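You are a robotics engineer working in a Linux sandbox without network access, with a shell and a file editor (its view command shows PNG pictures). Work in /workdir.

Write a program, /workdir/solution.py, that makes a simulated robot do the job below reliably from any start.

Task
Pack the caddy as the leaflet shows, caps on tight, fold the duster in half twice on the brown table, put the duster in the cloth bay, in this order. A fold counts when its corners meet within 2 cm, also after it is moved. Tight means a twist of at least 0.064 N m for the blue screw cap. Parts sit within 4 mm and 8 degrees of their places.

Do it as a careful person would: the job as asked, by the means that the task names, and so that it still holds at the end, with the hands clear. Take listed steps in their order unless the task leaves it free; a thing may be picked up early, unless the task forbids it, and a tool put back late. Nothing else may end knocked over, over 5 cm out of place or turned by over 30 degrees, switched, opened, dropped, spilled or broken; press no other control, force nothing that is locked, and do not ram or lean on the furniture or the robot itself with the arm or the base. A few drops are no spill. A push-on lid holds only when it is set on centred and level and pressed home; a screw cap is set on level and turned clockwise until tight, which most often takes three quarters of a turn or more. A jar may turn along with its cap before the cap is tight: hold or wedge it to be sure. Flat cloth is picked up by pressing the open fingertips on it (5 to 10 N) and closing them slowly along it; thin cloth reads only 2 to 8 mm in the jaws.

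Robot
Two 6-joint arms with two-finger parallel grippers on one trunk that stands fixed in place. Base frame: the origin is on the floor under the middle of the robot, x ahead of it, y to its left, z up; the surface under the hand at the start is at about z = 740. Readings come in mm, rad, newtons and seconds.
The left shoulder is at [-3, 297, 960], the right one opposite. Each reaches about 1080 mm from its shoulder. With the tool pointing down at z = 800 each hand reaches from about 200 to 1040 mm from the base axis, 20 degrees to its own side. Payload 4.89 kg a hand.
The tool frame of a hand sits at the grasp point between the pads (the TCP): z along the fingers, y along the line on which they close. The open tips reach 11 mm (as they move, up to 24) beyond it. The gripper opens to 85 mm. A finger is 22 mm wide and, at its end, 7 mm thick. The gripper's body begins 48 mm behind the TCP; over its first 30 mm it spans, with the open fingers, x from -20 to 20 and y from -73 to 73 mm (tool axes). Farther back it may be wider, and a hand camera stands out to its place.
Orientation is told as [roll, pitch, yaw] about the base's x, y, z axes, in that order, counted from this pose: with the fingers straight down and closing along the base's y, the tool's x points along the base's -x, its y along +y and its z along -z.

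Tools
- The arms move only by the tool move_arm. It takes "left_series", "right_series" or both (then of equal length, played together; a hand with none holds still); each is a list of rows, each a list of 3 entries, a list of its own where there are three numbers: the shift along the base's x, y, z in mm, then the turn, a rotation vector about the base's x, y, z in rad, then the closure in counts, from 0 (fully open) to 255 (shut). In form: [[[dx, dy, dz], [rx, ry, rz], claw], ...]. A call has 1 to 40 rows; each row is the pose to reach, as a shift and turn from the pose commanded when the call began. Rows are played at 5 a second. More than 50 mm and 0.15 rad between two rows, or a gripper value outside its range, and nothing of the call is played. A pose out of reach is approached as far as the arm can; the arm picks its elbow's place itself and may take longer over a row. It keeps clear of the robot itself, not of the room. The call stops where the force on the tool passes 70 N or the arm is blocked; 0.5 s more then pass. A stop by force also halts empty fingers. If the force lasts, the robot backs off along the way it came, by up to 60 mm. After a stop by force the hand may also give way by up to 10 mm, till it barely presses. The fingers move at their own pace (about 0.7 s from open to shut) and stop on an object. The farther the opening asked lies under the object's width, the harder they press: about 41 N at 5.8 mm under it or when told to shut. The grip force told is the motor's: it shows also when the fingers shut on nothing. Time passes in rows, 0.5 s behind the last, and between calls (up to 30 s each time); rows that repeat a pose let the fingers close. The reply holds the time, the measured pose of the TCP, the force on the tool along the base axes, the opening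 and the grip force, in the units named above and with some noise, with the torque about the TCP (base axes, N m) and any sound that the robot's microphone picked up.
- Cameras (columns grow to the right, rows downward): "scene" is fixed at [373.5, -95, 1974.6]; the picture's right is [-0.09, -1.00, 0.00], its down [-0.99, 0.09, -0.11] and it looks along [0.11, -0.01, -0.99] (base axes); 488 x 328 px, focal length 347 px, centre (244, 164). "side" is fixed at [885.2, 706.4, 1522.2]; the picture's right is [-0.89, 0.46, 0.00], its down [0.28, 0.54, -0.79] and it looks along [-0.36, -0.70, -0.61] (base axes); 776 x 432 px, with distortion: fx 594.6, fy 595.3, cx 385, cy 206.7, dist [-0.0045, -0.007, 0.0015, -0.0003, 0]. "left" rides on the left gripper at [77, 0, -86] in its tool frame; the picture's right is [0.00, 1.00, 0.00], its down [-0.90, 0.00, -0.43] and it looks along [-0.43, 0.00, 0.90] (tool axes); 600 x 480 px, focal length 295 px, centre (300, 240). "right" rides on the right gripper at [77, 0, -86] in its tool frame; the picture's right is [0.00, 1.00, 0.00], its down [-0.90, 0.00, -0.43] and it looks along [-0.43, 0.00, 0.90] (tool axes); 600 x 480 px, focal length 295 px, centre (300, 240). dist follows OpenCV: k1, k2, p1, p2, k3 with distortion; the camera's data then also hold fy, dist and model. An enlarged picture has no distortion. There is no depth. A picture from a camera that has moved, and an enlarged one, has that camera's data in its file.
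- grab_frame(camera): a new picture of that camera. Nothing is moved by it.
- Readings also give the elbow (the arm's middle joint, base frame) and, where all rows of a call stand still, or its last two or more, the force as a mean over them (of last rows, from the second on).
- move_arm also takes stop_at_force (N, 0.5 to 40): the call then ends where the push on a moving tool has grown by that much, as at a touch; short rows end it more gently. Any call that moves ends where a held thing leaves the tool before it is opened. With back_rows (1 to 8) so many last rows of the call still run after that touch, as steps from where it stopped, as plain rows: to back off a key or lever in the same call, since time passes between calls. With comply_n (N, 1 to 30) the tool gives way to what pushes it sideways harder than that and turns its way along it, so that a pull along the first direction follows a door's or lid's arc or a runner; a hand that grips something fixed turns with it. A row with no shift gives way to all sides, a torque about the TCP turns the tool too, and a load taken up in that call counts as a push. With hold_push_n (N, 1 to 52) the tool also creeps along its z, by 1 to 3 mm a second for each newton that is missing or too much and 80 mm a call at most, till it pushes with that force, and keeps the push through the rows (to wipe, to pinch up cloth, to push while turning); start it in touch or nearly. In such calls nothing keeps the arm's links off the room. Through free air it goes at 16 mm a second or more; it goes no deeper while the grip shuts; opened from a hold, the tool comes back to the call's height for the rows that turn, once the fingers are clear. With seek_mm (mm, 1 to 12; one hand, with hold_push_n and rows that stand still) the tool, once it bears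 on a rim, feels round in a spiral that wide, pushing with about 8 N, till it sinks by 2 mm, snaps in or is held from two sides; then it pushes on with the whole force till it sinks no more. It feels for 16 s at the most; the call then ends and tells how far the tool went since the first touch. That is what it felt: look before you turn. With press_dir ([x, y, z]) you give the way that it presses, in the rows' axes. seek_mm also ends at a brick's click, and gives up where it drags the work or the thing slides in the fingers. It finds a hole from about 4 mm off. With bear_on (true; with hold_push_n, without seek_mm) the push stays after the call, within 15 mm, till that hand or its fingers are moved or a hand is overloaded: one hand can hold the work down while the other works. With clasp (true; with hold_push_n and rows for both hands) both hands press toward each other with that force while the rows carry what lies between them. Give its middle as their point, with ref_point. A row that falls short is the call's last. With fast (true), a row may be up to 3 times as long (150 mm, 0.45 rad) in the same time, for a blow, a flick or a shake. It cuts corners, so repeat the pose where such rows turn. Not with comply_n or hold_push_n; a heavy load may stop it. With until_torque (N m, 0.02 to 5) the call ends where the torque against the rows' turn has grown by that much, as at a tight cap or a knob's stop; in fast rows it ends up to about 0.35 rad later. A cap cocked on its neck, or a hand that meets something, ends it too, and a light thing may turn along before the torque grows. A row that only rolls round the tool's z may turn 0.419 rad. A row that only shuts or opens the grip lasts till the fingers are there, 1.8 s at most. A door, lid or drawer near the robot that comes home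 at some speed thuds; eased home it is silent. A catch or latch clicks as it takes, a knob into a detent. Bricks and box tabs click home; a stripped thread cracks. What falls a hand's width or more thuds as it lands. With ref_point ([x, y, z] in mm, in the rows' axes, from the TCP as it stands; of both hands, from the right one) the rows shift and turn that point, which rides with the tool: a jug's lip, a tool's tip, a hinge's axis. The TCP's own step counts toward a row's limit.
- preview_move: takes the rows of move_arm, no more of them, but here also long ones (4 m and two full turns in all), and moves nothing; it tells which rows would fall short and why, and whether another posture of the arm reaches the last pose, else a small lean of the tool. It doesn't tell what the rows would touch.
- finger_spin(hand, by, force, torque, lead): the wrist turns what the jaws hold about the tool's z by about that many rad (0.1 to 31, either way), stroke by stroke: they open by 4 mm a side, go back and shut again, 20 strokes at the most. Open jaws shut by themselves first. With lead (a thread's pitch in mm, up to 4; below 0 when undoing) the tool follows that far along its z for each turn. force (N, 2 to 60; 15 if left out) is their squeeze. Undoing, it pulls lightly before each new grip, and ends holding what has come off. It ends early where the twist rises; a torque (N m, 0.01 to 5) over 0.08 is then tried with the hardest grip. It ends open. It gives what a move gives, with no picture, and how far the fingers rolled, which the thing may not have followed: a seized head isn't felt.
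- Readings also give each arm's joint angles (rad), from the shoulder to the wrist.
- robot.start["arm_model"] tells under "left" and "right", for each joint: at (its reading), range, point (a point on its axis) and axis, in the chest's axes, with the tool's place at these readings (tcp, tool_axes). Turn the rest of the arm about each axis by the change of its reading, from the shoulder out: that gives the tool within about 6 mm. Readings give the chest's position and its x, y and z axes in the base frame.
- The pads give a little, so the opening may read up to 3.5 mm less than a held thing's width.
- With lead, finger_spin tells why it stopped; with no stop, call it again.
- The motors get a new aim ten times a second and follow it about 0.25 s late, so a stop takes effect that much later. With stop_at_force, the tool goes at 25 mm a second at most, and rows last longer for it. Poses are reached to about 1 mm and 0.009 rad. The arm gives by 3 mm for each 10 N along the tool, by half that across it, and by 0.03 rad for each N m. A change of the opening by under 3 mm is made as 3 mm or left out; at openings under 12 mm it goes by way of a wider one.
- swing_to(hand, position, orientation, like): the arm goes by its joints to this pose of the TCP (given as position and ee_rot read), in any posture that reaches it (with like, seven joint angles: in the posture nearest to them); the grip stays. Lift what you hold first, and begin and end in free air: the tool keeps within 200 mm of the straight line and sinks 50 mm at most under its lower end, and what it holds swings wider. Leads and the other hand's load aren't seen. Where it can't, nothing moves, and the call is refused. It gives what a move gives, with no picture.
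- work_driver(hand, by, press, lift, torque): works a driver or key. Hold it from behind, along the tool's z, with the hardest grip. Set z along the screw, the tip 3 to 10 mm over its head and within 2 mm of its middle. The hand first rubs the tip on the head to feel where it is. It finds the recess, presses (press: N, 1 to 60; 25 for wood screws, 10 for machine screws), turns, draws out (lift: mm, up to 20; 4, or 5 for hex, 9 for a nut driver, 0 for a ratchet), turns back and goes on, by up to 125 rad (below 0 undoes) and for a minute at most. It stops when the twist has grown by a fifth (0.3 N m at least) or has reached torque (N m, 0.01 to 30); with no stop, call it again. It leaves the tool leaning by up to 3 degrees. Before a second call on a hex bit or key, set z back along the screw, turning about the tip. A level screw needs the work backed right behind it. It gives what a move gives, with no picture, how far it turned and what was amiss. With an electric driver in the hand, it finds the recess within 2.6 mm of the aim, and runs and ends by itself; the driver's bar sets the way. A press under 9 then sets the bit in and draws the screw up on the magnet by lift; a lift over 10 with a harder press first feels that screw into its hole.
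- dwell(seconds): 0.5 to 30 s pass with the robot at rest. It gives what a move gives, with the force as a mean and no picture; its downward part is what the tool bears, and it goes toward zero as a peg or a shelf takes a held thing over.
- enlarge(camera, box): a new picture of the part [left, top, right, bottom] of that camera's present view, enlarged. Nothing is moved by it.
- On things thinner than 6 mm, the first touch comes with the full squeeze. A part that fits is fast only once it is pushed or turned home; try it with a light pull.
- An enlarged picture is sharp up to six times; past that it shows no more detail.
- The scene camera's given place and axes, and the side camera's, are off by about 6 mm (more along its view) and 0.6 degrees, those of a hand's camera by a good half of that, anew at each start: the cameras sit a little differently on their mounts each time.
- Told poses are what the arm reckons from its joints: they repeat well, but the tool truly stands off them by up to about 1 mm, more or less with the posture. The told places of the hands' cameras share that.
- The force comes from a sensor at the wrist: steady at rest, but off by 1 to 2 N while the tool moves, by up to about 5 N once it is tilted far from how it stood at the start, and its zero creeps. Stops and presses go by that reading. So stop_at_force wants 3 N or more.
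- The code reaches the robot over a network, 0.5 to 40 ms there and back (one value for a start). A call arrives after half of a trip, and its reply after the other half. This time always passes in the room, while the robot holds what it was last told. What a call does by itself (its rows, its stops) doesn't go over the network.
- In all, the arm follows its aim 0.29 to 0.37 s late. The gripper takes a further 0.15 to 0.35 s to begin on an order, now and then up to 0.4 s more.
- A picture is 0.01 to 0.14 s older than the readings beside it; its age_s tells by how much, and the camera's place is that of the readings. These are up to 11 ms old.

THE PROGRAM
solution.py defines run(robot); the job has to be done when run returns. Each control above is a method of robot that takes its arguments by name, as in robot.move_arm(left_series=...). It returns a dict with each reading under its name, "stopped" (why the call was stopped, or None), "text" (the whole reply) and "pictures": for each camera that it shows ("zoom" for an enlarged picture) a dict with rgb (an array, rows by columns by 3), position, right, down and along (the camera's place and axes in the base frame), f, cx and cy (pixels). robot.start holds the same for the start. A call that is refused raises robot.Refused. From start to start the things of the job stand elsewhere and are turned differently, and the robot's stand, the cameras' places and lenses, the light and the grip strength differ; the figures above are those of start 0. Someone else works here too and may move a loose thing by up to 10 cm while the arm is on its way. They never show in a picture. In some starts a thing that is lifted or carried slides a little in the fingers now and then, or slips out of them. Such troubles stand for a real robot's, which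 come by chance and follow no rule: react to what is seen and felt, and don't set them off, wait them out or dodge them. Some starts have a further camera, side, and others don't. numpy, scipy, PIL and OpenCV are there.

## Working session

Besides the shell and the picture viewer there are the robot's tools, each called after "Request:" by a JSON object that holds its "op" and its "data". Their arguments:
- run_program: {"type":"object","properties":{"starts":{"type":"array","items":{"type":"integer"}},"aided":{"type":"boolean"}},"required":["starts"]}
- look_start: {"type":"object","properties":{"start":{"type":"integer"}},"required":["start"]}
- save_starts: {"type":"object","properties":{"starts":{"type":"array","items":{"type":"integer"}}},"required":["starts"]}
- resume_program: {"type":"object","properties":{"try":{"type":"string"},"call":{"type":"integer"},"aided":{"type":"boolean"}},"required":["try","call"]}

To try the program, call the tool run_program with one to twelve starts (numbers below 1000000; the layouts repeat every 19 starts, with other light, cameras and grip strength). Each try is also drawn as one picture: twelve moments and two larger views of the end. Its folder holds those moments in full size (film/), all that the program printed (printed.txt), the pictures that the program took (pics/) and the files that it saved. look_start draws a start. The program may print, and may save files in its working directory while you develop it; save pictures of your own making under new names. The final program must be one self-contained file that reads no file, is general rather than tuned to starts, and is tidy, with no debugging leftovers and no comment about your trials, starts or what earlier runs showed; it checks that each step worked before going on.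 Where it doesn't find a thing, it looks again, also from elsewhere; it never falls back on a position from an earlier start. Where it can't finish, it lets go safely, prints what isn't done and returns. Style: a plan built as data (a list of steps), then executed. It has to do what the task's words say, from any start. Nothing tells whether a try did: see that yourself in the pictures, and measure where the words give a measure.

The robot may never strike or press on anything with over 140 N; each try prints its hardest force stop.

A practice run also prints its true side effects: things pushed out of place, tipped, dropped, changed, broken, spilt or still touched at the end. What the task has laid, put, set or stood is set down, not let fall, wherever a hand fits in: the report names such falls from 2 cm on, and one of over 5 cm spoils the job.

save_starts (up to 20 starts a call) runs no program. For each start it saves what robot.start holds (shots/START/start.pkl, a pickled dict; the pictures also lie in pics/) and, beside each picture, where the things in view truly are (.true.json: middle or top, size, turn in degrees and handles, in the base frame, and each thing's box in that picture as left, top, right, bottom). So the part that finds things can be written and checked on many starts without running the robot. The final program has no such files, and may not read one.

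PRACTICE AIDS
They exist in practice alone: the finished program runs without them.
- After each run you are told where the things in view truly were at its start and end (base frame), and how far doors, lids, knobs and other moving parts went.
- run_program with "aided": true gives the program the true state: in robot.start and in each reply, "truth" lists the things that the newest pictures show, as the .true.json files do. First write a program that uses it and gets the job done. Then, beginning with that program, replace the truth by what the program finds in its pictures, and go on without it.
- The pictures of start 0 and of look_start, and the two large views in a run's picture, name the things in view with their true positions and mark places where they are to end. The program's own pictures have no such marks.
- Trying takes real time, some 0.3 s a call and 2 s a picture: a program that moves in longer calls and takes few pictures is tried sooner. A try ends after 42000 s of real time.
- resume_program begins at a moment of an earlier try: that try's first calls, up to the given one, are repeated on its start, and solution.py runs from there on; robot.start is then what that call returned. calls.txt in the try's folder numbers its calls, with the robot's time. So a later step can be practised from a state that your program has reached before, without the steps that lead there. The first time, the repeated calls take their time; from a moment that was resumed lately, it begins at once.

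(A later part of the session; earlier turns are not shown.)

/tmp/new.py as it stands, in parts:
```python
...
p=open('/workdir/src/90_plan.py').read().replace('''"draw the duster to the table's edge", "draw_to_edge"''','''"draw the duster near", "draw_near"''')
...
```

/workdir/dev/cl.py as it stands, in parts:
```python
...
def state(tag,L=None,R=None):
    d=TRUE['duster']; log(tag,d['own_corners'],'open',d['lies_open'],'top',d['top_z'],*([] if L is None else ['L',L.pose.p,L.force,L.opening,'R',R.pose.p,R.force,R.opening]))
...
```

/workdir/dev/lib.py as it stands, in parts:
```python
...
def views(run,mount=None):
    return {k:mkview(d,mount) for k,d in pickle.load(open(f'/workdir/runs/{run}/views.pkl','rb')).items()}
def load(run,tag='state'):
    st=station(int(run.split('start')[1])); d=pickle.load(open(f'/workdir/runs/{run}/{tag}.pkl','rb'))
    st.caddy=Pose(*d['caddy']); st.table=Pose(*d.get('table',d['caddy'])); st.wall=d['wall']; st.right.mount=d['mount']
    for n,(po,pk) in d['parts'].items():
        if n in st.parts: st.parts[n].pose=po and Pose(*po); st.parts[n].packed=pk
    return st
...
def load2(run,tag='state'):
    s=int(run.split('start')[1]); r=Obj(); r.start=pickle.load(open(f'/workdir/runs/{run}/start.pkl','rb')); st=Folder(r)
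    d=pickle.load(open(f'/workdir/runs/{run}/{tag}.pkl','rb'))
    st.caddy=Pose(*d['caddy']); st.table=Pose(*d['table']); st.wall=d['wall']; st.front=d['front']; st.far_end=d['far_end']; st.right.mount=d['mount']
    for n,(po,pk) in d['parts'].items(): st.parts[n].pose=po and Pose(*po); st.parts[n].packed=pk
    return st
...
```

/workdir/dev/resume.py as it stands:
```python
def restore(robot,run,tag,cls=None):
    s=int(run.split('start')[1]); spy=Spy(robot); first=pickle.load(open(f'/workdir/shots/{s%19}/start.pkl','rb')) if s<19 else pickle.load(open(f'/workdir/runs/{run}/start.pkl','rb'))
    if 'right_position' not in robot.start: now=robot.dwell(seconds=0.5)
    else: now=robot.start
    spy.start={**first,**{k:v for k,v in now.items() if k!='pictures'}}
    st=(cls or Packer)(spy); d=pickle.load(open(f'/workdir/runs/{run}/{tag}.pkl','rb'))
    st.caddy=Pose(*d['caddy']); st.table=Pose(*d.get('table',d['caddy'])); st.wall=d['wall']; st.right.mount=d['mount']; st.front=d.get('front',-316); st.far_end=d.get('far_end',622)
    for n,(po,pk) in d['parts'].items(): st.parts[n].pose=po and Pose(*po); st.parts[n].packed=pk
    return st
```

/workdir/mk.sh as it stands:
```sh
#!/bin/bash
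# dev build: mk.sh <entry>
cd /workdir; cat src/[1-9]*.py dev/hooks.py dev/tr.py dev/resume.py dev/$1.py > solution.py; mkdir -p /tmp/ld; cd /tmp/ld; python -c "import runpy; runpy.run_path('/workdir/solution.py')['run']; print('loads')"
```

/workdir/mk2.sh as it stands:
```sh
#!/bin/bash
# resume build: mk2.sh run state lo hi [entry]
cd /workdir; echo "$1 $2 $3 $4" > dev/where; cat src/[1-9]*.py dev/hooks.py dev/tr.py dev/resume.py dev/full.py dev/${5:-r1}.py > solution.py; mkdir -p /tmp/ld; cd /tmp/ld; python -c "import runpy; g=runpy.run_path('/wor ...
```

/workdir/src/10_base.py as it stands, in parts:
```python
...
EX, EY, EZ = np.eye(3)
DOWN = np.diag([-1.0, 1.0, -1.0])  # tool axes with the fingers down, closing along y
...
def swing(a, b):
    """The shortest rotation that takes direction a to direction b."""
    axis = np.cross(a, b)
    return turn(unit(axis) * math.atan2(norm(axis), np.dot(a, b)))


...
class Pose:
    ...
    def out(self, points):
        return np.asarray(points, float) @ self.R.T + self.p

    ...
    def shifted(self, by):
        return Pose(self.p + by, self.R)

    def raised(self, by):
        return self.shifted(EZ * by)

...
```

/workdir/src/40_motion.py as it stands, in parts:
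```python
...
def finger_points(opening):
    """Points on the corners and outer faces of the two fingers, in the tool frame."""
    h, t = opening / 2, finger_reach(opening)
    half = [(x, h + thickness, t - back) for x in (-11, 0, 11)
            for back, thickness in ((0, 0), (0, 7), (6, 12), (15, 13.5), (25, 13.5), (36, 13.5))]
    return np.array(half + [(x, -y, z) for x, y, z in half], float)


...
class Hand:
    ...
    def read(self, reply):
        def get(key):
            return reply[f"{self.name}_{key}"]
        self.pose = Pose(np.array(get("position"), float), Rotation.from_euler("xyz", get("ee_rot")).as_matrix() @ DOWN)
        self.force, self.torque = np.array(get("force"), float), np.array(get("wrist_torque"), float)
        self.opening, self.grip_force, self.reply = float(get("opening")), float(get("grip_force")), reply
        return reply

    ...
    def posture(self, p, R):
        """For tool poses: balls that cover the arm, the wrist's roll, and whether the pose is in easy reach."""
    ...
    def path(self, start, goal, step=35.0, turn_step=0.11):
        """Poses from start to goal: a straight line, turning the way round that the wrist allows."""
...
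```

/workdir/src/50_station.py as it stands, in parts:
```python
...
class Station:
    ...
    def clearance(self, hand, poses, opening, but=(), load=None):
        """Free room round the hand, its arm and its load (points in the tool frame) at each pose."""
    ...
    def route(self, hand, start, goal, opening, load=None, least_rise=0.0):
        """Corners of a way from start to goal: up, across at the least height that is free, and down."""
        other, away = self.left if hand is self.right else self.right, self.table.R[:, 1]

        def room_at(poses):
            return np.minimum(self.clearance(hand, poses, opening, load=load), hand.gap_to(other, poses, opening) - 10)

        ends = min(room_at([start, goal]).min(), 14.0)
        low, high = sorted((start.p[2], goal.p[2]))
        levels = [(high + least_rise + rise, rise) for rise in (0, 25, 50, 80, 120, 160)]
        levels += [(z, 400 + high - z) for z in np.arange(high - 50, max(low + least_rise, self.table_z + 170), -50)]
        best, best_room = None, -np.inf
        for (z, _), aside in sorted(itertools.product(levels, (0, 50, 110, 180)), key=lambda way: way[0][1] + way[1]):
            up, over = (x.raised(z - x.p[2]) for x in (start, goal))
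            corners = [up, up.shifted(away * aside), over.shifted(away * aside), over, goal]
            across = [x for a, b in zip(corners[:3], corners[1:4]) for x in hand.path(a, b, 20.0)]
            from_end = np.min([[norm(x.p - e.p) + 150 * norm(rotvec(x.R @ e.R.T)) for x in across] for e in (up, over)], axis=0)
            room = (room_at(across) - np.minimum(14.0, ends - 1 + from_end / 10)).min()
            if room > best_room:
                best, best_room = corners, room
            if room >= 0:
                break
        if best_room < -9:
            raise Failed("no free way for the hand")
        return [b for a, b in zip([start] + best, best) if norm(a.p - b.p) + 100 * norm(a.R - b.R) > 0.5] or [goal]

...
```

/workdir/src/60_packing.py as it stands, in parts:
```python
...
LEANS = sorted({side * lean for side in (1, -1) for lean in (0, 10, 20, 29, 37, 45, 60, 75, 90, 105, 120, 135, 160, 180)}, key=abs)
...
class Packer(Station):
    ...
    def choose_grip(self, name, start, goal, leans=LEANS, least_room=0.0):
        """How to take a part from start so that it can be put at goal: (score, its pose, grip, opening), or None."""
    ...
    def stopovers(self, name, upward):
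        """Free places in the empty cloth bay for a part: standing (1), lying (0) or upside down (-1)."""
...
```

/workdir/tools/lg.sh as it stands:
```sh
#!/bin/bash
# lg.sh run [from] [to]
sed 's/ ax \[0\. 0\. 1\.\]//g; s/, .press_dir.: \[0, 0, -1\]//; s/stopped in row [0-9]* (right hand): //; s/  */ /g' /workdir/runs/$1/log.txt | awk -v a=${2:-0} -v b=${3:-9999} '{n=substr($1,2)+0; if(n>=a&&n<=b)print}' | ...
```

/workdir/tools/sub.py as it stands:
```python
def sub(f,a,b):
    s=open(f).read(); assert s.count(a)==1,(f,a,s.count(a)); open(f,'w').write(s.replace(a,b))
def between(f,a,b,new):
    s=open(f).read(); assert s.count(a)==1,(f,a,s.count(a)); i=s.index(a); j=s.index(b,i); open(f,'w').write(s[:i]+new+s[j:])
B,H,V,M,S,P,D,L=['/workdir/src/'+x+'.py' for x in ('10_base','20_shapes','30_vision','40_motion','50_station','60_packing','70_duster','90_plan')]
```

```bash
cd /workdir && cat > /tmp/t1.py <<'E'
exec(open('/workdir/dev/lib.py').read())
st=load2('049_start22','state_094')
d=pickle.load(open('/workdir/runs/055_start22/state.pkl','rb'))
n='green cap'; p=st.parts[n]; p.pose=Pose(*d['parts'][n][0])
V=views('055_start22'); last=V[max(V)].hand
start=Pose(last.p.copy(),last.R); start.p[2]=815
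st.left.pose=Pose(np.array([420.,520,1070]),DOWN)
inv=[i for i in st.stopovers(n,-1) if st.choose_grip(n,p.pose,i,LEANS,2.0)]
_,pose,grip,opening=st.choose_grip(n,p.pose,inv[0])
tool=pose@grip
rise = pose.out(p.shape.rings)[:, 2].max() + 18 - tool.out(finger_points(opening))[:, 2].min()
goal=tool.raised(rise)
print(start,goal,sep='\n')
h=st.right
for z in (50,120):
  ps=h.path(start.raised(z),goal.raised(z),20)
  _,roll,easy=h.posture(np.array([x.p for x in ps]),np.array([x.R for x in ps]))
  print(roll,easy,st.clearance(h,ps,54.),sep='\n')
E
python /tmp/t1.py
```

```text
Pose(p=array([ 765.2, -339.5,  815. ]), R=array([[-0.5 ,  0.71, -0.5 ],
       [ 0.51,  0.7 ,  0.5 ],
       [ 0.7 , -0.  , -0.71]]))
Pose(p=array([ 736.5 , -310.11,  820.07]), R=array([[ 0.5 , -0.71,  0.5 ],
       [-0.5 , -0.71, -0.5 ],
       [ 0.71,  0.  , -0.71]]))
[ 0.43  0.42  0.41  0.39  0.36  0.33  0.29  0.26  0.21  0.17  0.12  0.07  0.02 -0.03 -0.09 -0.14 -0.2  -0.27 -0.34 -0.41 -0.48 -0.56 -0.65 -0.74 -0.84 -0.95 -1.06 -1.17
 -1.3  -1.42 -1.54 -1.66 -1.78 -1.89 -1.98 -2.07 -2.14 -2.21 -2.26 -2.3  -2.33 -2.35 -2.36]
[ True  True  True  True  True  True  True  True  True  True  True  True  True False False  True  True  True  True  True  True  True  True  True  True  True  True  True
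  True  True  True  True  True  True  True  True  True  True  True  True  True  True  True]
[ 16.41  14.65  11.86  10.18  10.23  10.3   10.38   5.72   1.24  -2.82  -6.21  -8.69 -10.03 -99.   -99.    -5.27  -0.29   6.52  11.89  12.05  22.72  37.77  54.24  67.96
  68.21  68.56  68.99  69.48  70.01  70.55  71.09  71.61  72.09  72.52  72.9   73.23  73.5   73.72  73.89  74.02  74.11  74.17  74.19]
[ 0.43  0.42  0.41  0.39  0.36  0.33  0.29  0.26  0.21  0.17  0.12  0.07  0.02 -0.03 -0.09 -0.14 -0.2  -0.27 -0.34 -0.41 -0.48 -0.56 -0.65 -0.74 -0.84 -0.95 -1.06 -1.17
 -1.3  -1.42 -1.54 -1.66 -1.78 -1.89 -1.98 -2.07 -2.14 -2.21 -2.26 -2.3  -2.33 -2.35 -2.36]
[ True  True  True  True  True  True  True  True  True False False False False False False False False False  True  True  True  True  True  True  True  True  True  True
  True  True  True  True  True  True  True  True  True  True  True  True  True  True  True]
[ 26.16  27.75  30.41  34.15  37.67  37.74  37.82  37.91  37.36 -99.   -99.   -99.   -99.   -99.   -99.   -99.   -99.   -99.    39.38  41.72  52.39  61.11  65.84  81.65
  90.36 102.15 106.19 110.37 113.93 117.54 116.2  114.78 113.16 111.62 110.34 109.31 108.52 107.92 107.49 107.2  107.01 106.91 106.88]
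```

```bash
cd /workdir && cat > /tmp/e1.py <<'E'
exec(open('/workdir/tools/sub.py').read())
sub(S,'''        for (z, _), aside in sorted(itertools.product(levels, (0, 50, 110, 180)), key=lambda way: way[0][1] + way[1]):
            up, over = (x.raised(z - x.p[2]) for x in (start, goal))
            corners = [up, up.shifted(away * aside), over.shifted(away * aside), over, goal]
''','''        ways = itertools.product(levels, (0, 50, 110, 180), (False, True))
        for (z, _), aside, upright in sorted(ways, key=lambda way: way[0][1] + way[1] + 170 * way[2]):
            up, over = (x.raised(z - x.p[2]) for x in (start, goal))
            detour = [Pose(x.p + away * aside, swing(x.axis, -EZ) @ x.R if upright else x.R) for x in (up, over)]
            corners = [up, *detour, over, goal]
''')
E
python /tmp/e1.py && cat >> /tmp/t1.py <<'E'
t=time.time(); print(*st.route(h,start,goal,54.),sep='\n'); print(time.time()-t)
E
python /tmp/t1.py | tail -18 && ./mk2.sh 049_start22 state_094 7 10 r2
```

```text
 -1.3  -1.42 -1.54 -1.66 -1.78 -1.89 -1.98 -2.07 -2.14 -2.21 -2.26 -2.3  -2.33 -2.35 -2.36]
[ True  True  True  True  True  True  True  True  True False False False False False False False False False  True  True  True  True  True  True  True  True  True  True
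  True  True  True  True  True  True  True  True  True  True  True  True  True  True  True]
[ 26.16  27.75  30.41  34.15  37.67  37.74  37.82  37.91  37.36 -99.   -99.   -99.   -99.   -99.   -99.   -99.   -99.   -99.    39.38  41.72  52.39  61.11  65.84  81.65
  90.36 102.15 106.19 110.37 113.93 117.54 116.2  114.78 113.16 111.62 110.34 109.31 108.52 107.92 107.49 107.2  107.01 106.91 106.88]
Pose(p=array([ 765.2 , -339.5 ,  820.07]), R=array([[-0.5 ,  0.71, -0.5 ],
       [ 0.51,  0.7 ,  0.5 ],
       [ 0.7 , -0.  , -0.71]]))
Pose(p=array([ 765.2 , -339.5 ,  820.07]), R=array([[-0.7 ,  0.71,  0.  ],
       [ 0.71,  0.7 ,  0.  ],
       [-0.  ,  0.  , -1.  ]]))
Pose(p=array([ 736.5 , -310.11,  820.07]), R=array([[ 0.71, -0.71,  0.  ],
       [-0.71, -0.71, -0.  ],
       [-0.  , -0.  , -1.  ]]))
Pose(p=array([ 736.5 , -310.11,  820.07]), R=array([[ 0.5 , -0.71,  0.5 ],
       [-0.5 , -0.71, -0.5 ],
       [ 0.71,  0.  , -0.71]]))
0.37717485427856445
loads ['press the green cap on the swab tube', 'press the red cap on the spray can', 'screw the blue cap on the dropper bottle']
```

Request:
{"op": "resume_program", "data": {"try": "049_start22", "call": 94, "aided": true}}

```text
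start 22: the program ran to its end; ended at 1002 s after 339 calls; force stops 0; side effects: none; picture: runs/056_start22/film.png
truly, at the start (base frame, mm): dropper bottle middle [615.0, -258.0, 785.0], turned -92.0 degrees; red spray can middle [586.0, -331.0, 793.0], turned -90.0 degrees; dust blower middle [604.0, -444.0, 796.0], turned -102.0 degrees; polish jar middle [602.0, -536.0, 764.0], turned -87.0 degrees; swab tube middle [499.0, -617.0, 778.0], turned -28.0 degrees; soft dusting brush middle [486.0, -509.0, 759.0], turned 0.0 degrees; stiff flux brush middle [522.0, -509.0, 759.0], turned 0.0 degrees; blue screw cap middle [699.0, -194.0, 750.0], turned -167.0 degrees; red snap cap middle [510.0, -319.0, 755.0], turned 51.0 degrees; green push cap middle [527.0, -398.0, 748.0], turned 42.0 degrees; duster middle [707.0, -5.0, 741.0], its own corners [[530.0, 153.0, 742.0], [550.0, -170.0, 741.0], [873.0, -156.0, 741.0], [853.0, 166.0, 741.0]], 100% lying open; brown table top [794.0, -220.0, 740.0], turned -90.0 degrees; cloth bay top [759.0, -333.0, 746.0], turned -90.0 degrees; brush rest middle [505.0, -494.0, 749.0], turned -90.0 degrees; label middle [702.0, 325.0, 815.0], turned -90.0 degrees; label feeder middle [745.0, 325.0, 777.0], turned -90.0 degrees
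truly, at the end (base frame, mm): dropper bottle middle [691.0, -479.0, 791.0], turned -106.0 degrees; red spray can middle [692.0, -551.0, 799.0], turned -90.0 degrees; dust blower middle [759.0, -478.0, 802.0], turned -102.0 degrees; polish jar middle [759.0, -550.0, 770.0], turned -87.0 degrees; swab tube middle [828.0, -550.0, 784.0], turned -27.0 degrees; soft dusting brush middle [486.0, -509.0, 759.0], turned 0.0 degrees; stiff flux brush middle [522.0, -509.0, 759.0], turned 0.0 degrees; blue screw cap middle [691.0, -479.0, 831.0], turned -104.0 degrees; red snap cap middle [692.0, -551.0, 844.0], turned -155.0 degrees; green push cap middle [828.0, -550.0, 820.0], turned 100.0 degrees; duster middle [707.0, -5.0, 741.0], its own corners [[530.0, 153.0, 742.0], [550.0, -170.0, 741.0], [873.0, -156.0, 741.0], [853.0, 166.0, 741.0]], 100% lying open; brown table top [794.0, -220.0, 740.0], turned -90.0 degrees; cloth bay top [759.0, -333.0, 746.0], turned -90.0 degrees; teal caddy middle [759.0, -410.0, 766.0], turned -90.0 degrees; brush rest middle [505.0, -494.0, 749.0], turned -90.0 degrees; mailer right front ear middle [517.0, 539.0, 741.0], turned to -0.0 degrees (shut 90.0, open 0.0)
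truly, parts that move: mailer right front ear turns from 90 (shut) to 0 (open) degrees: -0 at the start, -0 to -0 on the way, -0 at the end; mailer front wall turns from 90 (shut) to 0 (open) degrees: 0 at the start, 0 to 0 on the way, 0 at the end; mailer right outer wall turns from 90 (shut) to 0 (open) degrees: -0 at the start, -0 to -0 on the way, -0 at the end
```

```bash
cd /workdir && W=150 tools/lg.sh 056_start22 | grep "SET\|CANNOT\|FAILED\|hollow\|confirm\|stop_over\|=====\|find_again\|tighten\|press_on"
```

```text
[3 225s] hollowness 0.00
[13 245s] SET lying
[27 285s] SET inverted green cap
[27 285s] ===== press the green cap on the swab tube
[31 294s] find_again green cap -> None true [714.0, -278.0, 754.0] t180 
[34 303s] hollowness 0.60
[37 312s] hollowness 0.32
[47 332s] stop_over green cap -> True true [757.0, -321.0, 763.0] t90 (8.4s)
[60 361s] stop_over green cap -> True true [769.0, -326.0, 763.0] t90 (7.2s)
[73 389s] stop_over green cap -> True true [714.0, -277.0, 754.0] t0 (3.1s)
[76 393s] hollowness 0.03
[90 418s] confirm green cap -> True true [828.0, -550.0, 820.0] t0 
[93 429s] hollowness -0.01
[103 450s] SET lying
[117 491s] SET inverted red cap
[117 491s] ===== press the red cap on the spray can
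[121 500s] find_again red cap -> None true [714.0, -277.0, 761.0] t180 (1.1s)
[124 508s] hollowness 0.51
[130 531s] find_again red cap -> None true [714.0, -277.0, 761.0] t180 (1.0s)
[133 541s] hollowness 0.65
[140 559s] find_again blue cap -> None true [699.0, -194.0, 750.0] t0 
[144 569s] hollowness 0.65
[154 590s] stop_over red cap -> True true [748.0, -327.0, 767.0] t90 (11.3s)
[176 666s] stop_over red cap -> True true [714.0, -278.0, 761.0] t0 (9.5s)
[179 673s] hollowness 0.05
[193 699s] confirm red cap -> True true [692.0, -551.0, 844.0] t0 
[196 709s] hollowness -0.13
[206 729s] SET lying
[220 768s] SET inverted blue cap
[220 768s] ===== screw the blue cap on the dropper bottle
[224 777s] find_again blue cap -> None true [715.0, -278.0, 756.0] t180 
[227 781s] hollowness 0.35
[230 790s] hollowness 0.46
[241 811s] stop_over blue cap -> True true [763.0, -320.0, 758.0] t90 (2.2s)
[254 837s] stop_over blue cap -> True true [767.0, -325.0, 758.0] t90 (3.8s)
[268 866s] stop_over blue cap -> True true [714.0, -279.0, 756.0] t0 (2.5s)
[271 870s] hollowness -0.09
[331 990s] tighten -> True 
[339 1002s] confirm blue cap -> True true [691.0, -479.0, 831.0] t0 
```

```bash
cd /workdir && cat dev/variant; cat tools/f4.sh; ./mk.sh full
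```

```text
{}
#!/bin/bash
cd /workdir; for r in runs/$1_*; do echo "== $r $(grep -h '] layout' $r/log.txt | cut -d' ' -f4-) misfit $(grep -h 'misfit' $r/log.txt | awk '{print $4}' | sort -n | tail -1) $(grep -h 'pinched\|hooked' $r/log.txt | cut -d' ' -f3- | head -4| tr '\n' ' ')"; grep -h "CRASH\|out of reach" $r/log.txt | cut -c1-200; sed -n '/=== fold the duster in half$/,$p' $r/log.txt | grep -h '## \|\] P ' | sed 's/.*## //; s/.*\] P //; s/, /,/g; s/  */ /g; s/ open .*//; s/^seen //' | awk '{k=$0; sub(/^[0-9x]* /,"",k); if(k!=p)print; p=k}' | grep -v "3d 4[56]" | head -${2:-12}; done
loads
```

Request:
{"op": "run_program", "data": {"starts": [21,26,29,35,22,27,31,39,41,43,44,55], "aided": true}}

```text
start 21: the program ran to its end; ended at 1146 s after 472 calls; force stops 4, the hardest at 78 N; side effects: none; picture: runs/057_start21/film.png
truly, at the start (base frame, mm): dropper bottle middle [447.0, -169.0, 785.0], turned -148.0 degrees; red spray can middle [425.0, -260.0, 793.0], turned -79.0 degrees; dust blower middle [445.0, -377.0, 796.0], turned -66.0 degrees; polish jar middle [442.0, -506.0, 764.0], turned -73.0 degrees; swab tube middle [500.0, -574.0, 778.0], turned 102.0 degrees; soft dusting brush middle [337.0, -445.0, 759.0], turned 5.0 degrees; stiff flux brush middle [373.0, -442.0, 759.0], turned 5.0 degrees; blue screw cap middle [382.0, -158.0, 750.0], turned 176.0 degrees; red snap cap middle [341.0, -270.0, 755.0], turned -101.0 degrees; green push cap middle [371.0, -337.0, 748.0], turned -84.0 degrees; duster middle [538.0, 67.0, 741.0], its own corners [[350.0, 212.0, 742.0], [394.0, -109.0, 741.0], [715.0, -72.0, 741.0], [671.0, 249.0, 741.0]], 100% lying open; brown table top [644.0, -170.0, 740.0], turned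 -90.0 degrees; cloth bay top [609.0, -283.0, 746.0], turned -90.0 degrees; brush rest middle [355.0, -428.0, 749.0], turned -85.0 degrees; teal caddy middle [609.0, -360.0, 766.0], turned -90.0 degrees; cleaning kit leaflet middle [859.0, -245.0, 873.0], turned -87.0 degrees
truly, at the end (base frame, mm): dropper bottle middle [541.0, -429.0, 791.0], turned 116.0 degrees; red spray can middle [541.0, -499.0, 799.0], turned -79.0 degrees; dust blower middle [608.0, -429.0, 802.0], turned 65.0 degrees; polish jar middle [609.0, -500.0, 770.0], turned -73.0 degrees; swab tube middle [677.0, -501.0, 784.0], turned 103.0 degrees; soft dusting brush middle [680.0, -409.0, 816.0], turned -85.0 degrees; stiff flux brush middle [679.0, -451.0, 816.0], turned -4.0 degrees; blue screw cap middle [541.0, -429.0, 831.0], turned 78.0 degrees; red snap cap middle [541.0, -499.0, 844.0], turned -101.0 degrees; green push cap middle [677.0, -501.0, 820.0], turned -85.0 degrees; duster middle [435.0, 7.0, 742.0], its own corners [[274.0, -80.0, 739.0], [596.0, -61.0, 741.0], [594.0, -64.0, 753.0], [277.0, -74.0, 750.0]], 52% lying open; brown table top [644.0, -170.0, 740.0], turned -90.0 degrees; cloth bay top [609.0, -283.0, 746.0], turned -90.0 degrees; teal caddy middle [609.0, -360.0, 766.0], turned -90.0 degrees; label middle [552.0, 375.0, 815.0], turned -90.0 degrees; mailer right inner wall middle [456.0, 511.0, 741.0], turned to 0.0 degrees (shut 90.0, open 0.0)
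truly, parts that move: mailer right inner wall turns from 90 (shut) to 0 (open) degrees: 0 at the start, 0 to 0 on the way, 0 at the end; mailer right wall top turns from 90 (shut) to 0 (open) degrees: 0 at the start, 0 to 0 on the way, 0 at the end
FAILED stand the dust blower in its pocket the dust blower slipped out of the jaws
FAILED fold the duster in half again the hands did not get there: stopped in row 15 (left hand): the force on the tool passed its limit at 78 N (the readings are from after the stop) (hand on the other arm); the commanded pose is now the measured one
FAILED fold the duster in half again the hands did not get there: stopped in row 15 (left hand): the force on the tool passed its limit at 75 N (the readings are from after the stop) (hand on the other arm); the commanded pose is now the measured one
FAILED fold the duster in half again the hands did not get there: stopped in row 15 (left hand): the force on the tool passed its limit at 78 N (the readings are from after the stop) (hand on the other arm); the commanded pose is now the measured one
FAILED fold the duster in half again the hands did not get there: stopped in row 15 (left hand): the force on the tool passed its limit at 74 N (the readings are from after the stop) (hand on the other arm); the commanded pose is now the measured one

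start 26: the program ran to its end; ended at 970 s after 376 calls; force stops 4, the hardest at 76 N; side effects: none; picture: runs/057_start26/film.png
truly, at the start (base frame, mm): dropper bottle middle [461.0, -157.0, 785.0], turned -103.0 degrees; red spray can middle [311.0, -93.0, 793.0], turned 116.0 degrees; dust blower middle [427.0, -336.0, 796.0], turned -159.0 degrees; polish jar middle [452.0, -419.0, 764.0], turned -75.0 degrees; swab tube middle [486.0, -579.0, 778.0], turned 178.0 degrees; soft dusting brush middle [340.0, -473.0, 759.0], turned -8.0 degrees; stiff flux brush middle [376.0, -478.0, 759.0], turned -8.0 degrees; blue screw cap middle [468.0, -216.0, 750.0], turned -124.0 degrees; red snap cap middle [345.0, -271.0, 755.0], turned 174.0 degrees; green push cap middle [337.0, -332.0, 748.0], turned 151.0 degrees; duster middle [533.0, 80.0, 741.0], its own corners [[368.0, 249.0, 742.0], [367.0, -74.0, 741.0], [690.0, -82.0, 741.0], [691.0, 241.0, 741.0]], 100% lying open; brown table top [644.0, -170.0, 740.0], turned -90.0 degrees; cloth bay top [609.0, -283.0, 746.0], turned -90.0 degrees; brush rest middle [361.0, -461.0, 749.0], turned -98.0 degrees; teal caddy middle [609.0, -360.0, 766.0], turned -90.0 degrees
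truly, at the end (base frame, mm): dropper bottle middle [541.0, -427.0, 791.0], turned -126.0 degrees; red spray can middle [540.0, -499.0, 799.0], turned 116.0 degrees; dust blower middle [608.0, -428.0, 802.0], turned -159.0 degrees; polish jar middle [609.0, -501.0, 770.0], turned -75.0 degrees; swab tube middle [676.0, -500.0, 784.0], turned 179.0 degrees; soft dusting brush middle [680.0, -407.0, 816.0], turned -50.0 degrees; stiff flux brush middle [680.0, -452.0, 816.0], turned -4.0 degrees; blue screw cap middle [541.0, -427.0, 831.0], turned -143.0 degrees; red snap cap middle [540.0, -499.0, 844.0], turned 174.0 degrees; green push cap middle [676.0, -500.0, 820.0], turned 153.0 degrees; duster middle [438.0, 7.0, 742.0], its own corners [[273.0, -77.0, 739.0], [596.0, -63.0, 741.0], [600.0, -62.0, 752.0], [282.0, -75.0, 753.0]], 52% lying open; brown table top [644.0, -170.0, 740.0], turned -90.0 degrees; cloth bay top [609.0, -283.0, 746.0], turned -90.0 degrees; teal caddy middle [609.0, -360.0, 766.0], turned -90.0 degrees; cleaning kit leaflet middle [830.0, -310.0, 873.0], turned -89.0 degrees; label middle [552.0, 375.0, 815.0], turned -90.0 degrees
truly, parts that move: mailer right inner wall turns from 90 (shut) to 0 (open) degrees: 0 at the start, 0 to 0 on the way, 0 at the end; mailer right wall top turns from 90 (shut) to 0 (open) degrees: 0 at the start, 0 to 0 on the way, 0 at the end
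FAILED fold the duster in half again the hands did not get there: stopped in row 15 (left hand): the force on the tool passed its limit at 76 N (the readings are from after the stop) (hand on the other arm); the commanded pose is now the measured one
FAILED fold the duster in half again the hands did not get there: stopped in row 15 (left hand): the force on the tool passed its limit at 76 N (the readings are from after the stop) (hand on the other arm); the commanded pose is now the measured one
FAILED fold the duster in half again the hands did not get there: stopped in row 15 (left hand): the force on the tool passed its limit at 76 N (the readings are from after the stop) (hand on the other arm); the commanded pose is now the measured one
FAILED fold the duster in half again the hands did not get there: stopped in row 15 (left hand): the force on the tool passed its limit at 76 N (the readings are from after the stop) (hand on the other arm); the commanded pose is now the measured one

start 29: the program ran to its end; ended at 1226 s after 499 calls; force stops 4, the hardest at 74 N; side effects: none; picture: runs/057_start29/film.png
truly, at the start (base frame, mm): dropper bottle middle [426.0, -310.0, 785.0], turned -79.0 degrees; red spray can middle [434.0, -378.0, 793.0], turned -79.0 degrees; dust blower middle [431.0, -478.0, 796.0], turned -79.0 degrees; polish jar middle [352.0, -247.0, 764.0], turned 94.0 degrees; swab tube middle [491.0, -689.0, 778.0], turned -55.0 degrees; soft dusting brush middle [352.0, -608.0, 759.0], turned -13.0 degrees; stiff flux brush middle [387.0, -616.0, 759.0], turned -13.0 degrees; blue screw cap middle [494.0, -236.0, 750.0], turned 42.0 degrees; red snap cap middle [349.0, -320.0, 755.0], turned -10.0 degrees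; green push cap middle [335.0, -394.0, 748.0], turned -100.0 degrees; duster middle [554.0, -30.0, 741.0], its own corners [[378.0, 128.0, 742.0], [397.0, -195.0, 741.0], [720.0, -182.0, 741.0], [701.0, 141.0, 741.0]], 100% lying open; brown table top [644.0, -270.0, 740.0], turned -90.0 degrees; cloth bay top [609.0, -383.0, 746.0], turned -90.0 degrees; brush rest middle [373.0, -597.0, 749.0], turned -103.0 degrees; teal caddy middle [609.0, -460.0, 766.0], turned -90.0 degrees; label middle [552.0, 275.0, 815.0], turned -90.0 degrees
truly, at the end (base frame, mm): dropper bottle middle [541.0, -529.0, 791.0], turned 126.0 degrees; red spray can middle [541.0, -599.0, 799.0], turned -83.0 degrees; dust blower middle [609.0, -528.0, 802.0], turned -80.0 degrees; polish jar middle [609.0, -600.0, 770.0], turned 94.0 degrees; swab tube middle [677.0, -601.0, 784.0], turned -56.0 degrees; soft dusting brush middle [679.0, -509.0, 816.0], turned -56.0 degrees; stiff flux brush middle [679.0, -553.0, 816.0], turned -15.0 degrees; blue screw cap middle [541.0, -529.0, 831.0], turned -114.0 degrees; red snap cap middle [541.0, -599.0, 844.0], turned -26.0 degrees; green push cap middle [677.0, -601.0, 820.0], turned -101.0 degrees; duster middle [435.0, 8.0, 742.0], its own corners [[273.0, -81.0, 739.0], [595.0, -60.0, 741.0], [595.0, -60.0, 752.0], [280.0, -76.0, 751.0]], 51% lying open; brown table top [644.0, -270.0, 740.0], turned -90.0 degrees; cloth bay top [609.0, -383.0, 746.0], turned -90.0 degrees; teal caddy middle [609.0, -460.0, 766.0], turned -90.0 degrees; cleaning kit leaflet middle [841.0, -428.0, 873.0], turned -88.0 degrees; mailer right outer wall middle [456.0, 480.0, 741.0], turned to -0.0 degrees (shut 90.0, open 0.0)
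truly, parts that move: mailer right outer wall turns from 90 (shut) to 0 (open) degrees: -0 at the start, -0 to -0 on the way, -0 at the end; mailer right inner wall turns from 90 (shut) to 0 (open) degrees: 0 at the start, 0 to 0 on the way, 0 at the end; mailer right wall top turns from 90 (shut) to 0 (open) degrees: 0 at the start, 0 to 0 on the way, 0 at the end; mailer right front ear turns from 90 (shut) to 0 (open) degrees: -0 at the start, -0 to -0 on the way, -0 at the end
FAILED press the red cap on the spray can the red cap slipped out of the jaws
FAILED fold the duster in half again the hands did not get there: stopped in row 15 (left hand): the force on the tool passed its limit at 74 N (the readings are from after the stop) (hand on the other arm); the commanded pose is now the measured one
FAILED fold the duster in half again the hands did not get there: stopped in row 15 (left hand): the force on the tool passed its limit at 73 N (the readings are from after the stop) (hand on the other arm); the commanded pose is now the measured one
FAILED fold the duster in half again the hands did not get there: stopped in row 15 (left hand): the force on the tool passed its limit at 70 N (the readings are from after the stop) (hand on the other arm); the commanded pose is now the measured one
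FAILED fold the duster in half again the hands did not get there: stopped in row 15 (left hand): the force on the tool passed its limit at 72 N (the readings are from after the stop) (hand on the other arm); the commanded pose is now the measured one

start 35: the program ran to its end; ended at 1079 s after 422 calls; force stops 4, the hardest at 79 N; side effects: none; picture: runs/057_start35/film.png
truly, at the start (base frame, mm): dropper bottle middle [422.0, -198.0, 785.0], turned 20.0 degrees; red spray can middle [451.0, -320.0, 793.0], turned 176.0 degrees; dust blower middle [451.0, -407.0, 796.0], turned -81.0 degrees; polish jar middle [457.0, -488.0, 764.0], turned -88.0 degrees; swab tube middle [441.0, -551.0, 778.0], turned -160.0 degrees; soft dusting brush middle [342.0, -503.0, 759.0], turned -3.0 degrees; stiff flux brush middle [378.0, -505.0, 759.0], turned -3.0 degrees; blue screw cap middle [355.0, -201.0, 750.0], turned -77.0 degrees; red snap cap middle [360.0, -322.0, 755.0], turned 147.0 degrees; green push cap middle [345.0, -389.0, 748.0], turned -6.0 degrees; duster middle [528.0, 26.0, 741.0], its own corners [[337.0, 167.0, 742.0], [388.0, -153.0, 741.0], [708.0, -109.0, 741.0], [658.0, 210.0, 741.0]], 100% lying open; brown table top [644.0, -220.0, 740.0], turned -90.0 degrees; cloth bay top [609.0, -333.0, 746.0], turned -90.0 degrees; brush rest middle [361.0, -489.0, 749.0], turned -93.0 degrees; teal caddy middle [609.0, -410.0, 766.0], turned -90.0 degrees
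truly, at the end (base frame, mm): dropper bottle middle [542.0, -477.0, 791.0], turned 6.0 degrees; red spray can middle [541.0, -551.0, 799.0], turned 176.0 degrees; dust blower middle [610.0, -478.0, 802.0], turned -60.0 degrees; polish jar middle [609.0, -549.0, 770.0], turned -99.0 degrees; swab tube middle [679.0, -550.0, 784.0], turned -162.0 degrees; soft dusting brush middle [680.0, -458.0, 816.0], turned -57.0 degrees; stiff flux brush middle [680.0, -502.0, 816.0], turned -6.0 degrees; blue screw cap middle [542.0, -477.0, 831.0], turned -105.0 degrees; red snap cap middle [541.0, -551.0, 844.0], turned 148.0 degrees; green push cap middle [679.0, -550.0, 820.0], turned -5.0 degrees; duster middle [439.0, 7.0, 742.0], its own corners [[275.0, -79.0, 739.0], [597.0, -65.0, 741.0], [601.0, -61.0, 752.0], [283.0, -75.0, 753.0]], 52% lying open; brown table top [644.0, -220.0, 740.0], turned -90.0 degrees; cloth bay top [609.0, -333.0, 746.0], turned -90.0 degrees; teal caddy middle [609.0, -410.0, 766.0], turned -90.0 degrees; cleaning kit leaflet middle [850.0, -360.0, 873.0], turned -97.0 degrees; mailer right outer wall middle [456.0, 530.0, 741.0], turned to -0.0 degrees (shut 90.0, open 0.0)
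truly, parts that move: mailer right outer wall turns from 90 (shut) to 0 (open) degrees: -0 at the start, -0 to -0 on the way, -0 at the end; mailer right wall top turns from 90 (shut) to 0 (open) degrees: 0 at the start, 0 to 0 on the way, 0 at the end; mailer right front ear turns from 90 (shut) to 0 (open) degrees: -0 at the start, -0 to -0 on the way, -0 at the end; mailer right inner wall turns from 90 (shut) to 0 (open) degrees: 0 at the start, 0 to 0 on the way, 0 at the end
FAILED screw the blue cap on the dropper bottle the blue cap slipped out of the jaws
FAILED fold the duster in half again the hands did not get there: stopped in row 15 (right hand): the force on the tool passed its limit at 77 N (the readings are from after the stop) (hand on the other arm); the commanded pose is now the measured one
FAILED fold the duster in half again the hands did not get there: stopped in row 15 (right hand): the force on the tool passed its limit at 77 N (the readings are from after the stop) (hand on the other arm); the commanded pose is now the measured one
FAILED fold the duster in half again the hands did not get there: stopped in row 14 (left hand): the force on the tool passed its limit at 75 N (the readings are from after the stop) (hand on the other arm); the commanded pose is now the measured one
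FAILED fold the duster in half again the hands did not get there: stopped in row 14 (left hand): the force on the tool passed its limit at 79 N (the readings are from after the stop) (hand on the other arm); the commanded pose is now the measured one

start 22: the program ran to its end; ended at 871 s after 356 calls; force stops 0; side effects: none; picture: runs/057_start22/film.png
truly, at the start (base frame, mm): dropper bottle middle [615.0, -258.0, 785.0], turned -92.0 degrees; red spray can middle [586.0, -331.0, 793.0], turned -90.0 degrees; dust blower middle [604.0, -444.0, 796.0], turned -102.0 degrees; polish jar middle [602.0, -536.0, 764.0], turned -87.0 degrees; swab tube middle [499.0, -617.0, 778.0], turned -28.0 degrees; soft dusting brush middle [486.0, -509.0, 759.0], turned 0.0 degrees; stiff flux brush middle [522.0, -509.0, 759.0], turned 0.0 degrees; blue screw cap middle [699.0, -194.0, 750.0], turned -167.0 degrees; red snap cap middle [510.0, -319.0, 755.0], turned 51.0 degrees; green push cap middle [527.0, -398.0, 748.0], turned 42.0 degrees; duster middle [707.0, -5.0, 741.0], its own corners [[530.0, 153.0, 742.0], [550.0, -170.0, 741.0], [873.0, -156.0, 741.0], [853.0, 166.0, 741.0]], 100% lying open; brown table top [794.0, -220.0, 740.0], turned -90.0 degrees; cloth bay top [759.0, -333.0, 746.0], turned -90.0 degrees; brush rest middle [505.0, -494.0, 749.0], turned -90.0 degrees; label middle [702.0, 325.0, 815.0], turned -90.0 degrees; label feeder middle [745.0, 325.0, 777.0], turned -90.0 degrees
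truly, at the end (base frame, mm): dropper bottle middle [691.0, -477.0, 791.0], turned -103.0 degrees; red spray can middle [691.0, -551.0, 799.0], turned -89.0 degrees; dust blower middle [759.0, -478.0, 802.0], turned -102.0 degrees; polish jar middle [760.0, -551.0, 770.0], turned -87.0 degrees; swab tube middle [828.0, -549.0, 784.0], turned -28.0 degrees; soft dusting brush middle [829.0, -459.0, 816.0], turned -57.0 degrees; stiff flux brush middle [829.0, -502.0, 816.0], turned -6.0 degrees; blue screw cap middle [691.0, -477.0, 831.0], turned -179.0 degrees; red snap cap middle [691.0, -551.0, 844.0], turned 51.0 degrees; green push cap middle [828.0, -549.0, 820.0], turned 31.0 degrees; duster middle [757.0, -330.0, 751.0], its own corners [[836.0, -407.0, 750.0], [842.0, -393.0, 747.0], [841.0, -403.0, 749.0], [842.0, -394.0, 750.0]], 27% lying open; brown table top [794.0, -220.0, 740.0], turned -90.0 degrees; cloth bay top [759.0, -333.0, 746.0], turned -90.0 degrees; cleaning kit leaflet middle [999.0, -317.0, 873.0], turned -90.0 degrees; teal caddy middle [759.0, -410.0, 766.0], turned -90.0 degrees; mailer right front ear middle [517.0, 539.0, 741.0], turned to -0.0 degrees (shut 90.0, open 0.0)
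truly, parts that move: mailer right front ear turns from 90 (shut) to 0 (open) degrees: -0 at the start, -0 to -0 on the way, -0 at the end; mailer right outer wall turns from 90 (shut) to 0 (open) degrees: -0 at the start, -0 to -0 on the way, -0 at the end; mailer right wall top turns from 90 (shut) to 0 (open) degrees: 0 at the start, 0 to 0 on the way, 0 at the end; mailer front wall turns from 90 (shut) to 0 (open) degrees: 0 at the start, 0 to 0 on the way, 0 at the end

start 27: the program ran to its end; ended at 894 s after 369 calls; force stops 0; side effects: none; picture: runs/057_start27/film.png
truly, at the start (base frame, mm): dropper bottle middle [544.0, -241.0, 785.0], turned -72.0 degrees; red spray can middle [598.0, -317.0, 793.0], turned -85.0 degrees; dust blower middle [602.0, -410.0, 796.0], turned -79.0 degrees; polish jar middle [599.0, -491.0, 764.0], turned -86.0 degrees; swab tube middle [632.0, -625.0, 778.0], turned -82.0 degrees; soft dusting brush middle [499.0, -513.0, 759.0], turned -7.0 degrees; stiff flux brush middle [535.0, -517.0, 759.0], turned -7.0 degrees; blue screw cap middle [460.0, -410.0, 750.0], turned 179.0 degrees; red snap cap middle [518.0, -316.0, 755.0], turned -173.0 degrees; green push cap middle [515.0, -403.0, 748.0], turned -163.0 degrees; duster middle [718.0, -24.0, 741.0], its own corners [[538.0, 130.0, 742.0], [565.0, -192.0, 741.0], [887.0, -172.0, 741.0], [861.0, 150.0, 741.0]], 100% lying open; brown table top [794.0, -220.0, 740.0], turned -90.0 degrees; cloth bay top [759.0, -333.0, 746.0], turned -90.0 degrees; brush rest middle [519.0, -500.0, 749.0], turned -97.0 degrees; teal caddy middle [759.0, -410.0, 766.0], turned -90.0 degrees
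truly, at the end (base frame, mm): dropper bottle middle [691.0, -478.0, 791.0], turned -103.0 degrees; red spray can middle [691.0, -550.0, 799.0], turned -85.0 degrees; dust blower middle [759.0, -478.0, 802.0], turned -55.0 degrees; polish jar middle [759.0, -550.0, 770.0], turned -76.0 degrees; swab tube middle [828.0, -550.0, 784.0], turned -83.0 degrees; soft dusting brush middle [829.0, -459.0, 816.0], turned -59.0 degrees; stiff flux brush middle [830.0, -503.0, 816.0], turned -5.0 degrees; blue screw cap middle [691.0, -478.0, 831.0], turned 150.0 degrees; red snap cap middle [691.0, -550.0, 844.0], turned -173.0 degrees; green push cap middle [828.0, -550.0, 820.0], turned -175.0 degrees; duster middle [759.0, -327.0, 751.0], its own corners [[836.0, -408.0, 749.0], [842.0, -397.0, 747.0], [840.0, -402.0, 748.0], [837.0, -399.0, 750.0]], 26% lying open; brown table top [794.0, -220.0, 740.0], turned -90.0 degrees; cloth bay top [759.0, -333.0, 746.0], turned -90.0 degrees; cleaning kit leaflet middle [1020.0, -330.0, 873.0], turned -93.0 degrees; teal caddy middle [759.0, -410.0, 766.0], turned -90.0 degrees; mailer right front ear middle [517.0, 539.0, 741.0], turned to -0.0 degrees (shut 90.0, open 0.0)
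truly, parts that move: mailer right front ear turns from 90 (shut) to 0 (open) degrees: -0 at the start, -0 to -0 on the way, -0 at the end; mailer front wall turns from 90 (shut) to 0 (open) degrees: 0 at the start, 0 to 0 on the way, 0 at the end; mailer right outer wall turns from 90 (shut) to 0 (open) degrees: -0 at the start, -0 to -0 on the way, -0 at the end
FAILED stand the dust blower in its pocket the dust blower slipped out of the jaws

start 31: the program ran to its end; ended at 912 s after 387 calls; force stops 0; side effects: none; picture: runs/057_start31/film.png
truly, at the start (base frame, mm): dropper bottle middle [580.0, -298.0, 785.0], turned -116.0 degrees; red spray can middle [547.0, -405.0, 793.0], turned -128.0 degrees; dust blower middle [590.0, -515.0, 796.0], turned -100.0 degrees; polish jar middle [600.0, -629.0, 764.0], turned 131.0 degrees; swab tube middle [560.0, -739.0, 778.0], turned 141.0 degrees; soft dusting brush middle [481.0, -615.0, 759.0], turned 6.0 degrees; stiff flux brush middle [517.0, -611.0, 759.0], turned 6.0 degrees; blue screw cap middle [519.0, -305.0, 750.0], turned -83.0 degrees; red snap cap middle [492.0, -727.0, 755.0], turned -5.0 degrees; green push cap middle [498.0, -472.0, 748.0], turned -100.0 degrees; duster middle [683.0, -79.0, 741.0], its own corners [[513.0, 85.0, 742.0], [521.0, -238.0, 741.0], [844.0, -237.0, 741.0], [837.0, 86.0, 741.0]], 100% lying open; brown table top [794.0, -320.0, 740.0], turned -90.0 degrees; cloth bay top [759.0, -433.0, 746.0], turned -90.0 degrees; brush rest middle [498.0, -598.0, 749.0], turned -84.0 degrees; label middle [702.0, 225.0, 815.0], turned -90.0 degrees; wire reel middle [554.0, 245.0, 750.0], turned -90.0 degrees
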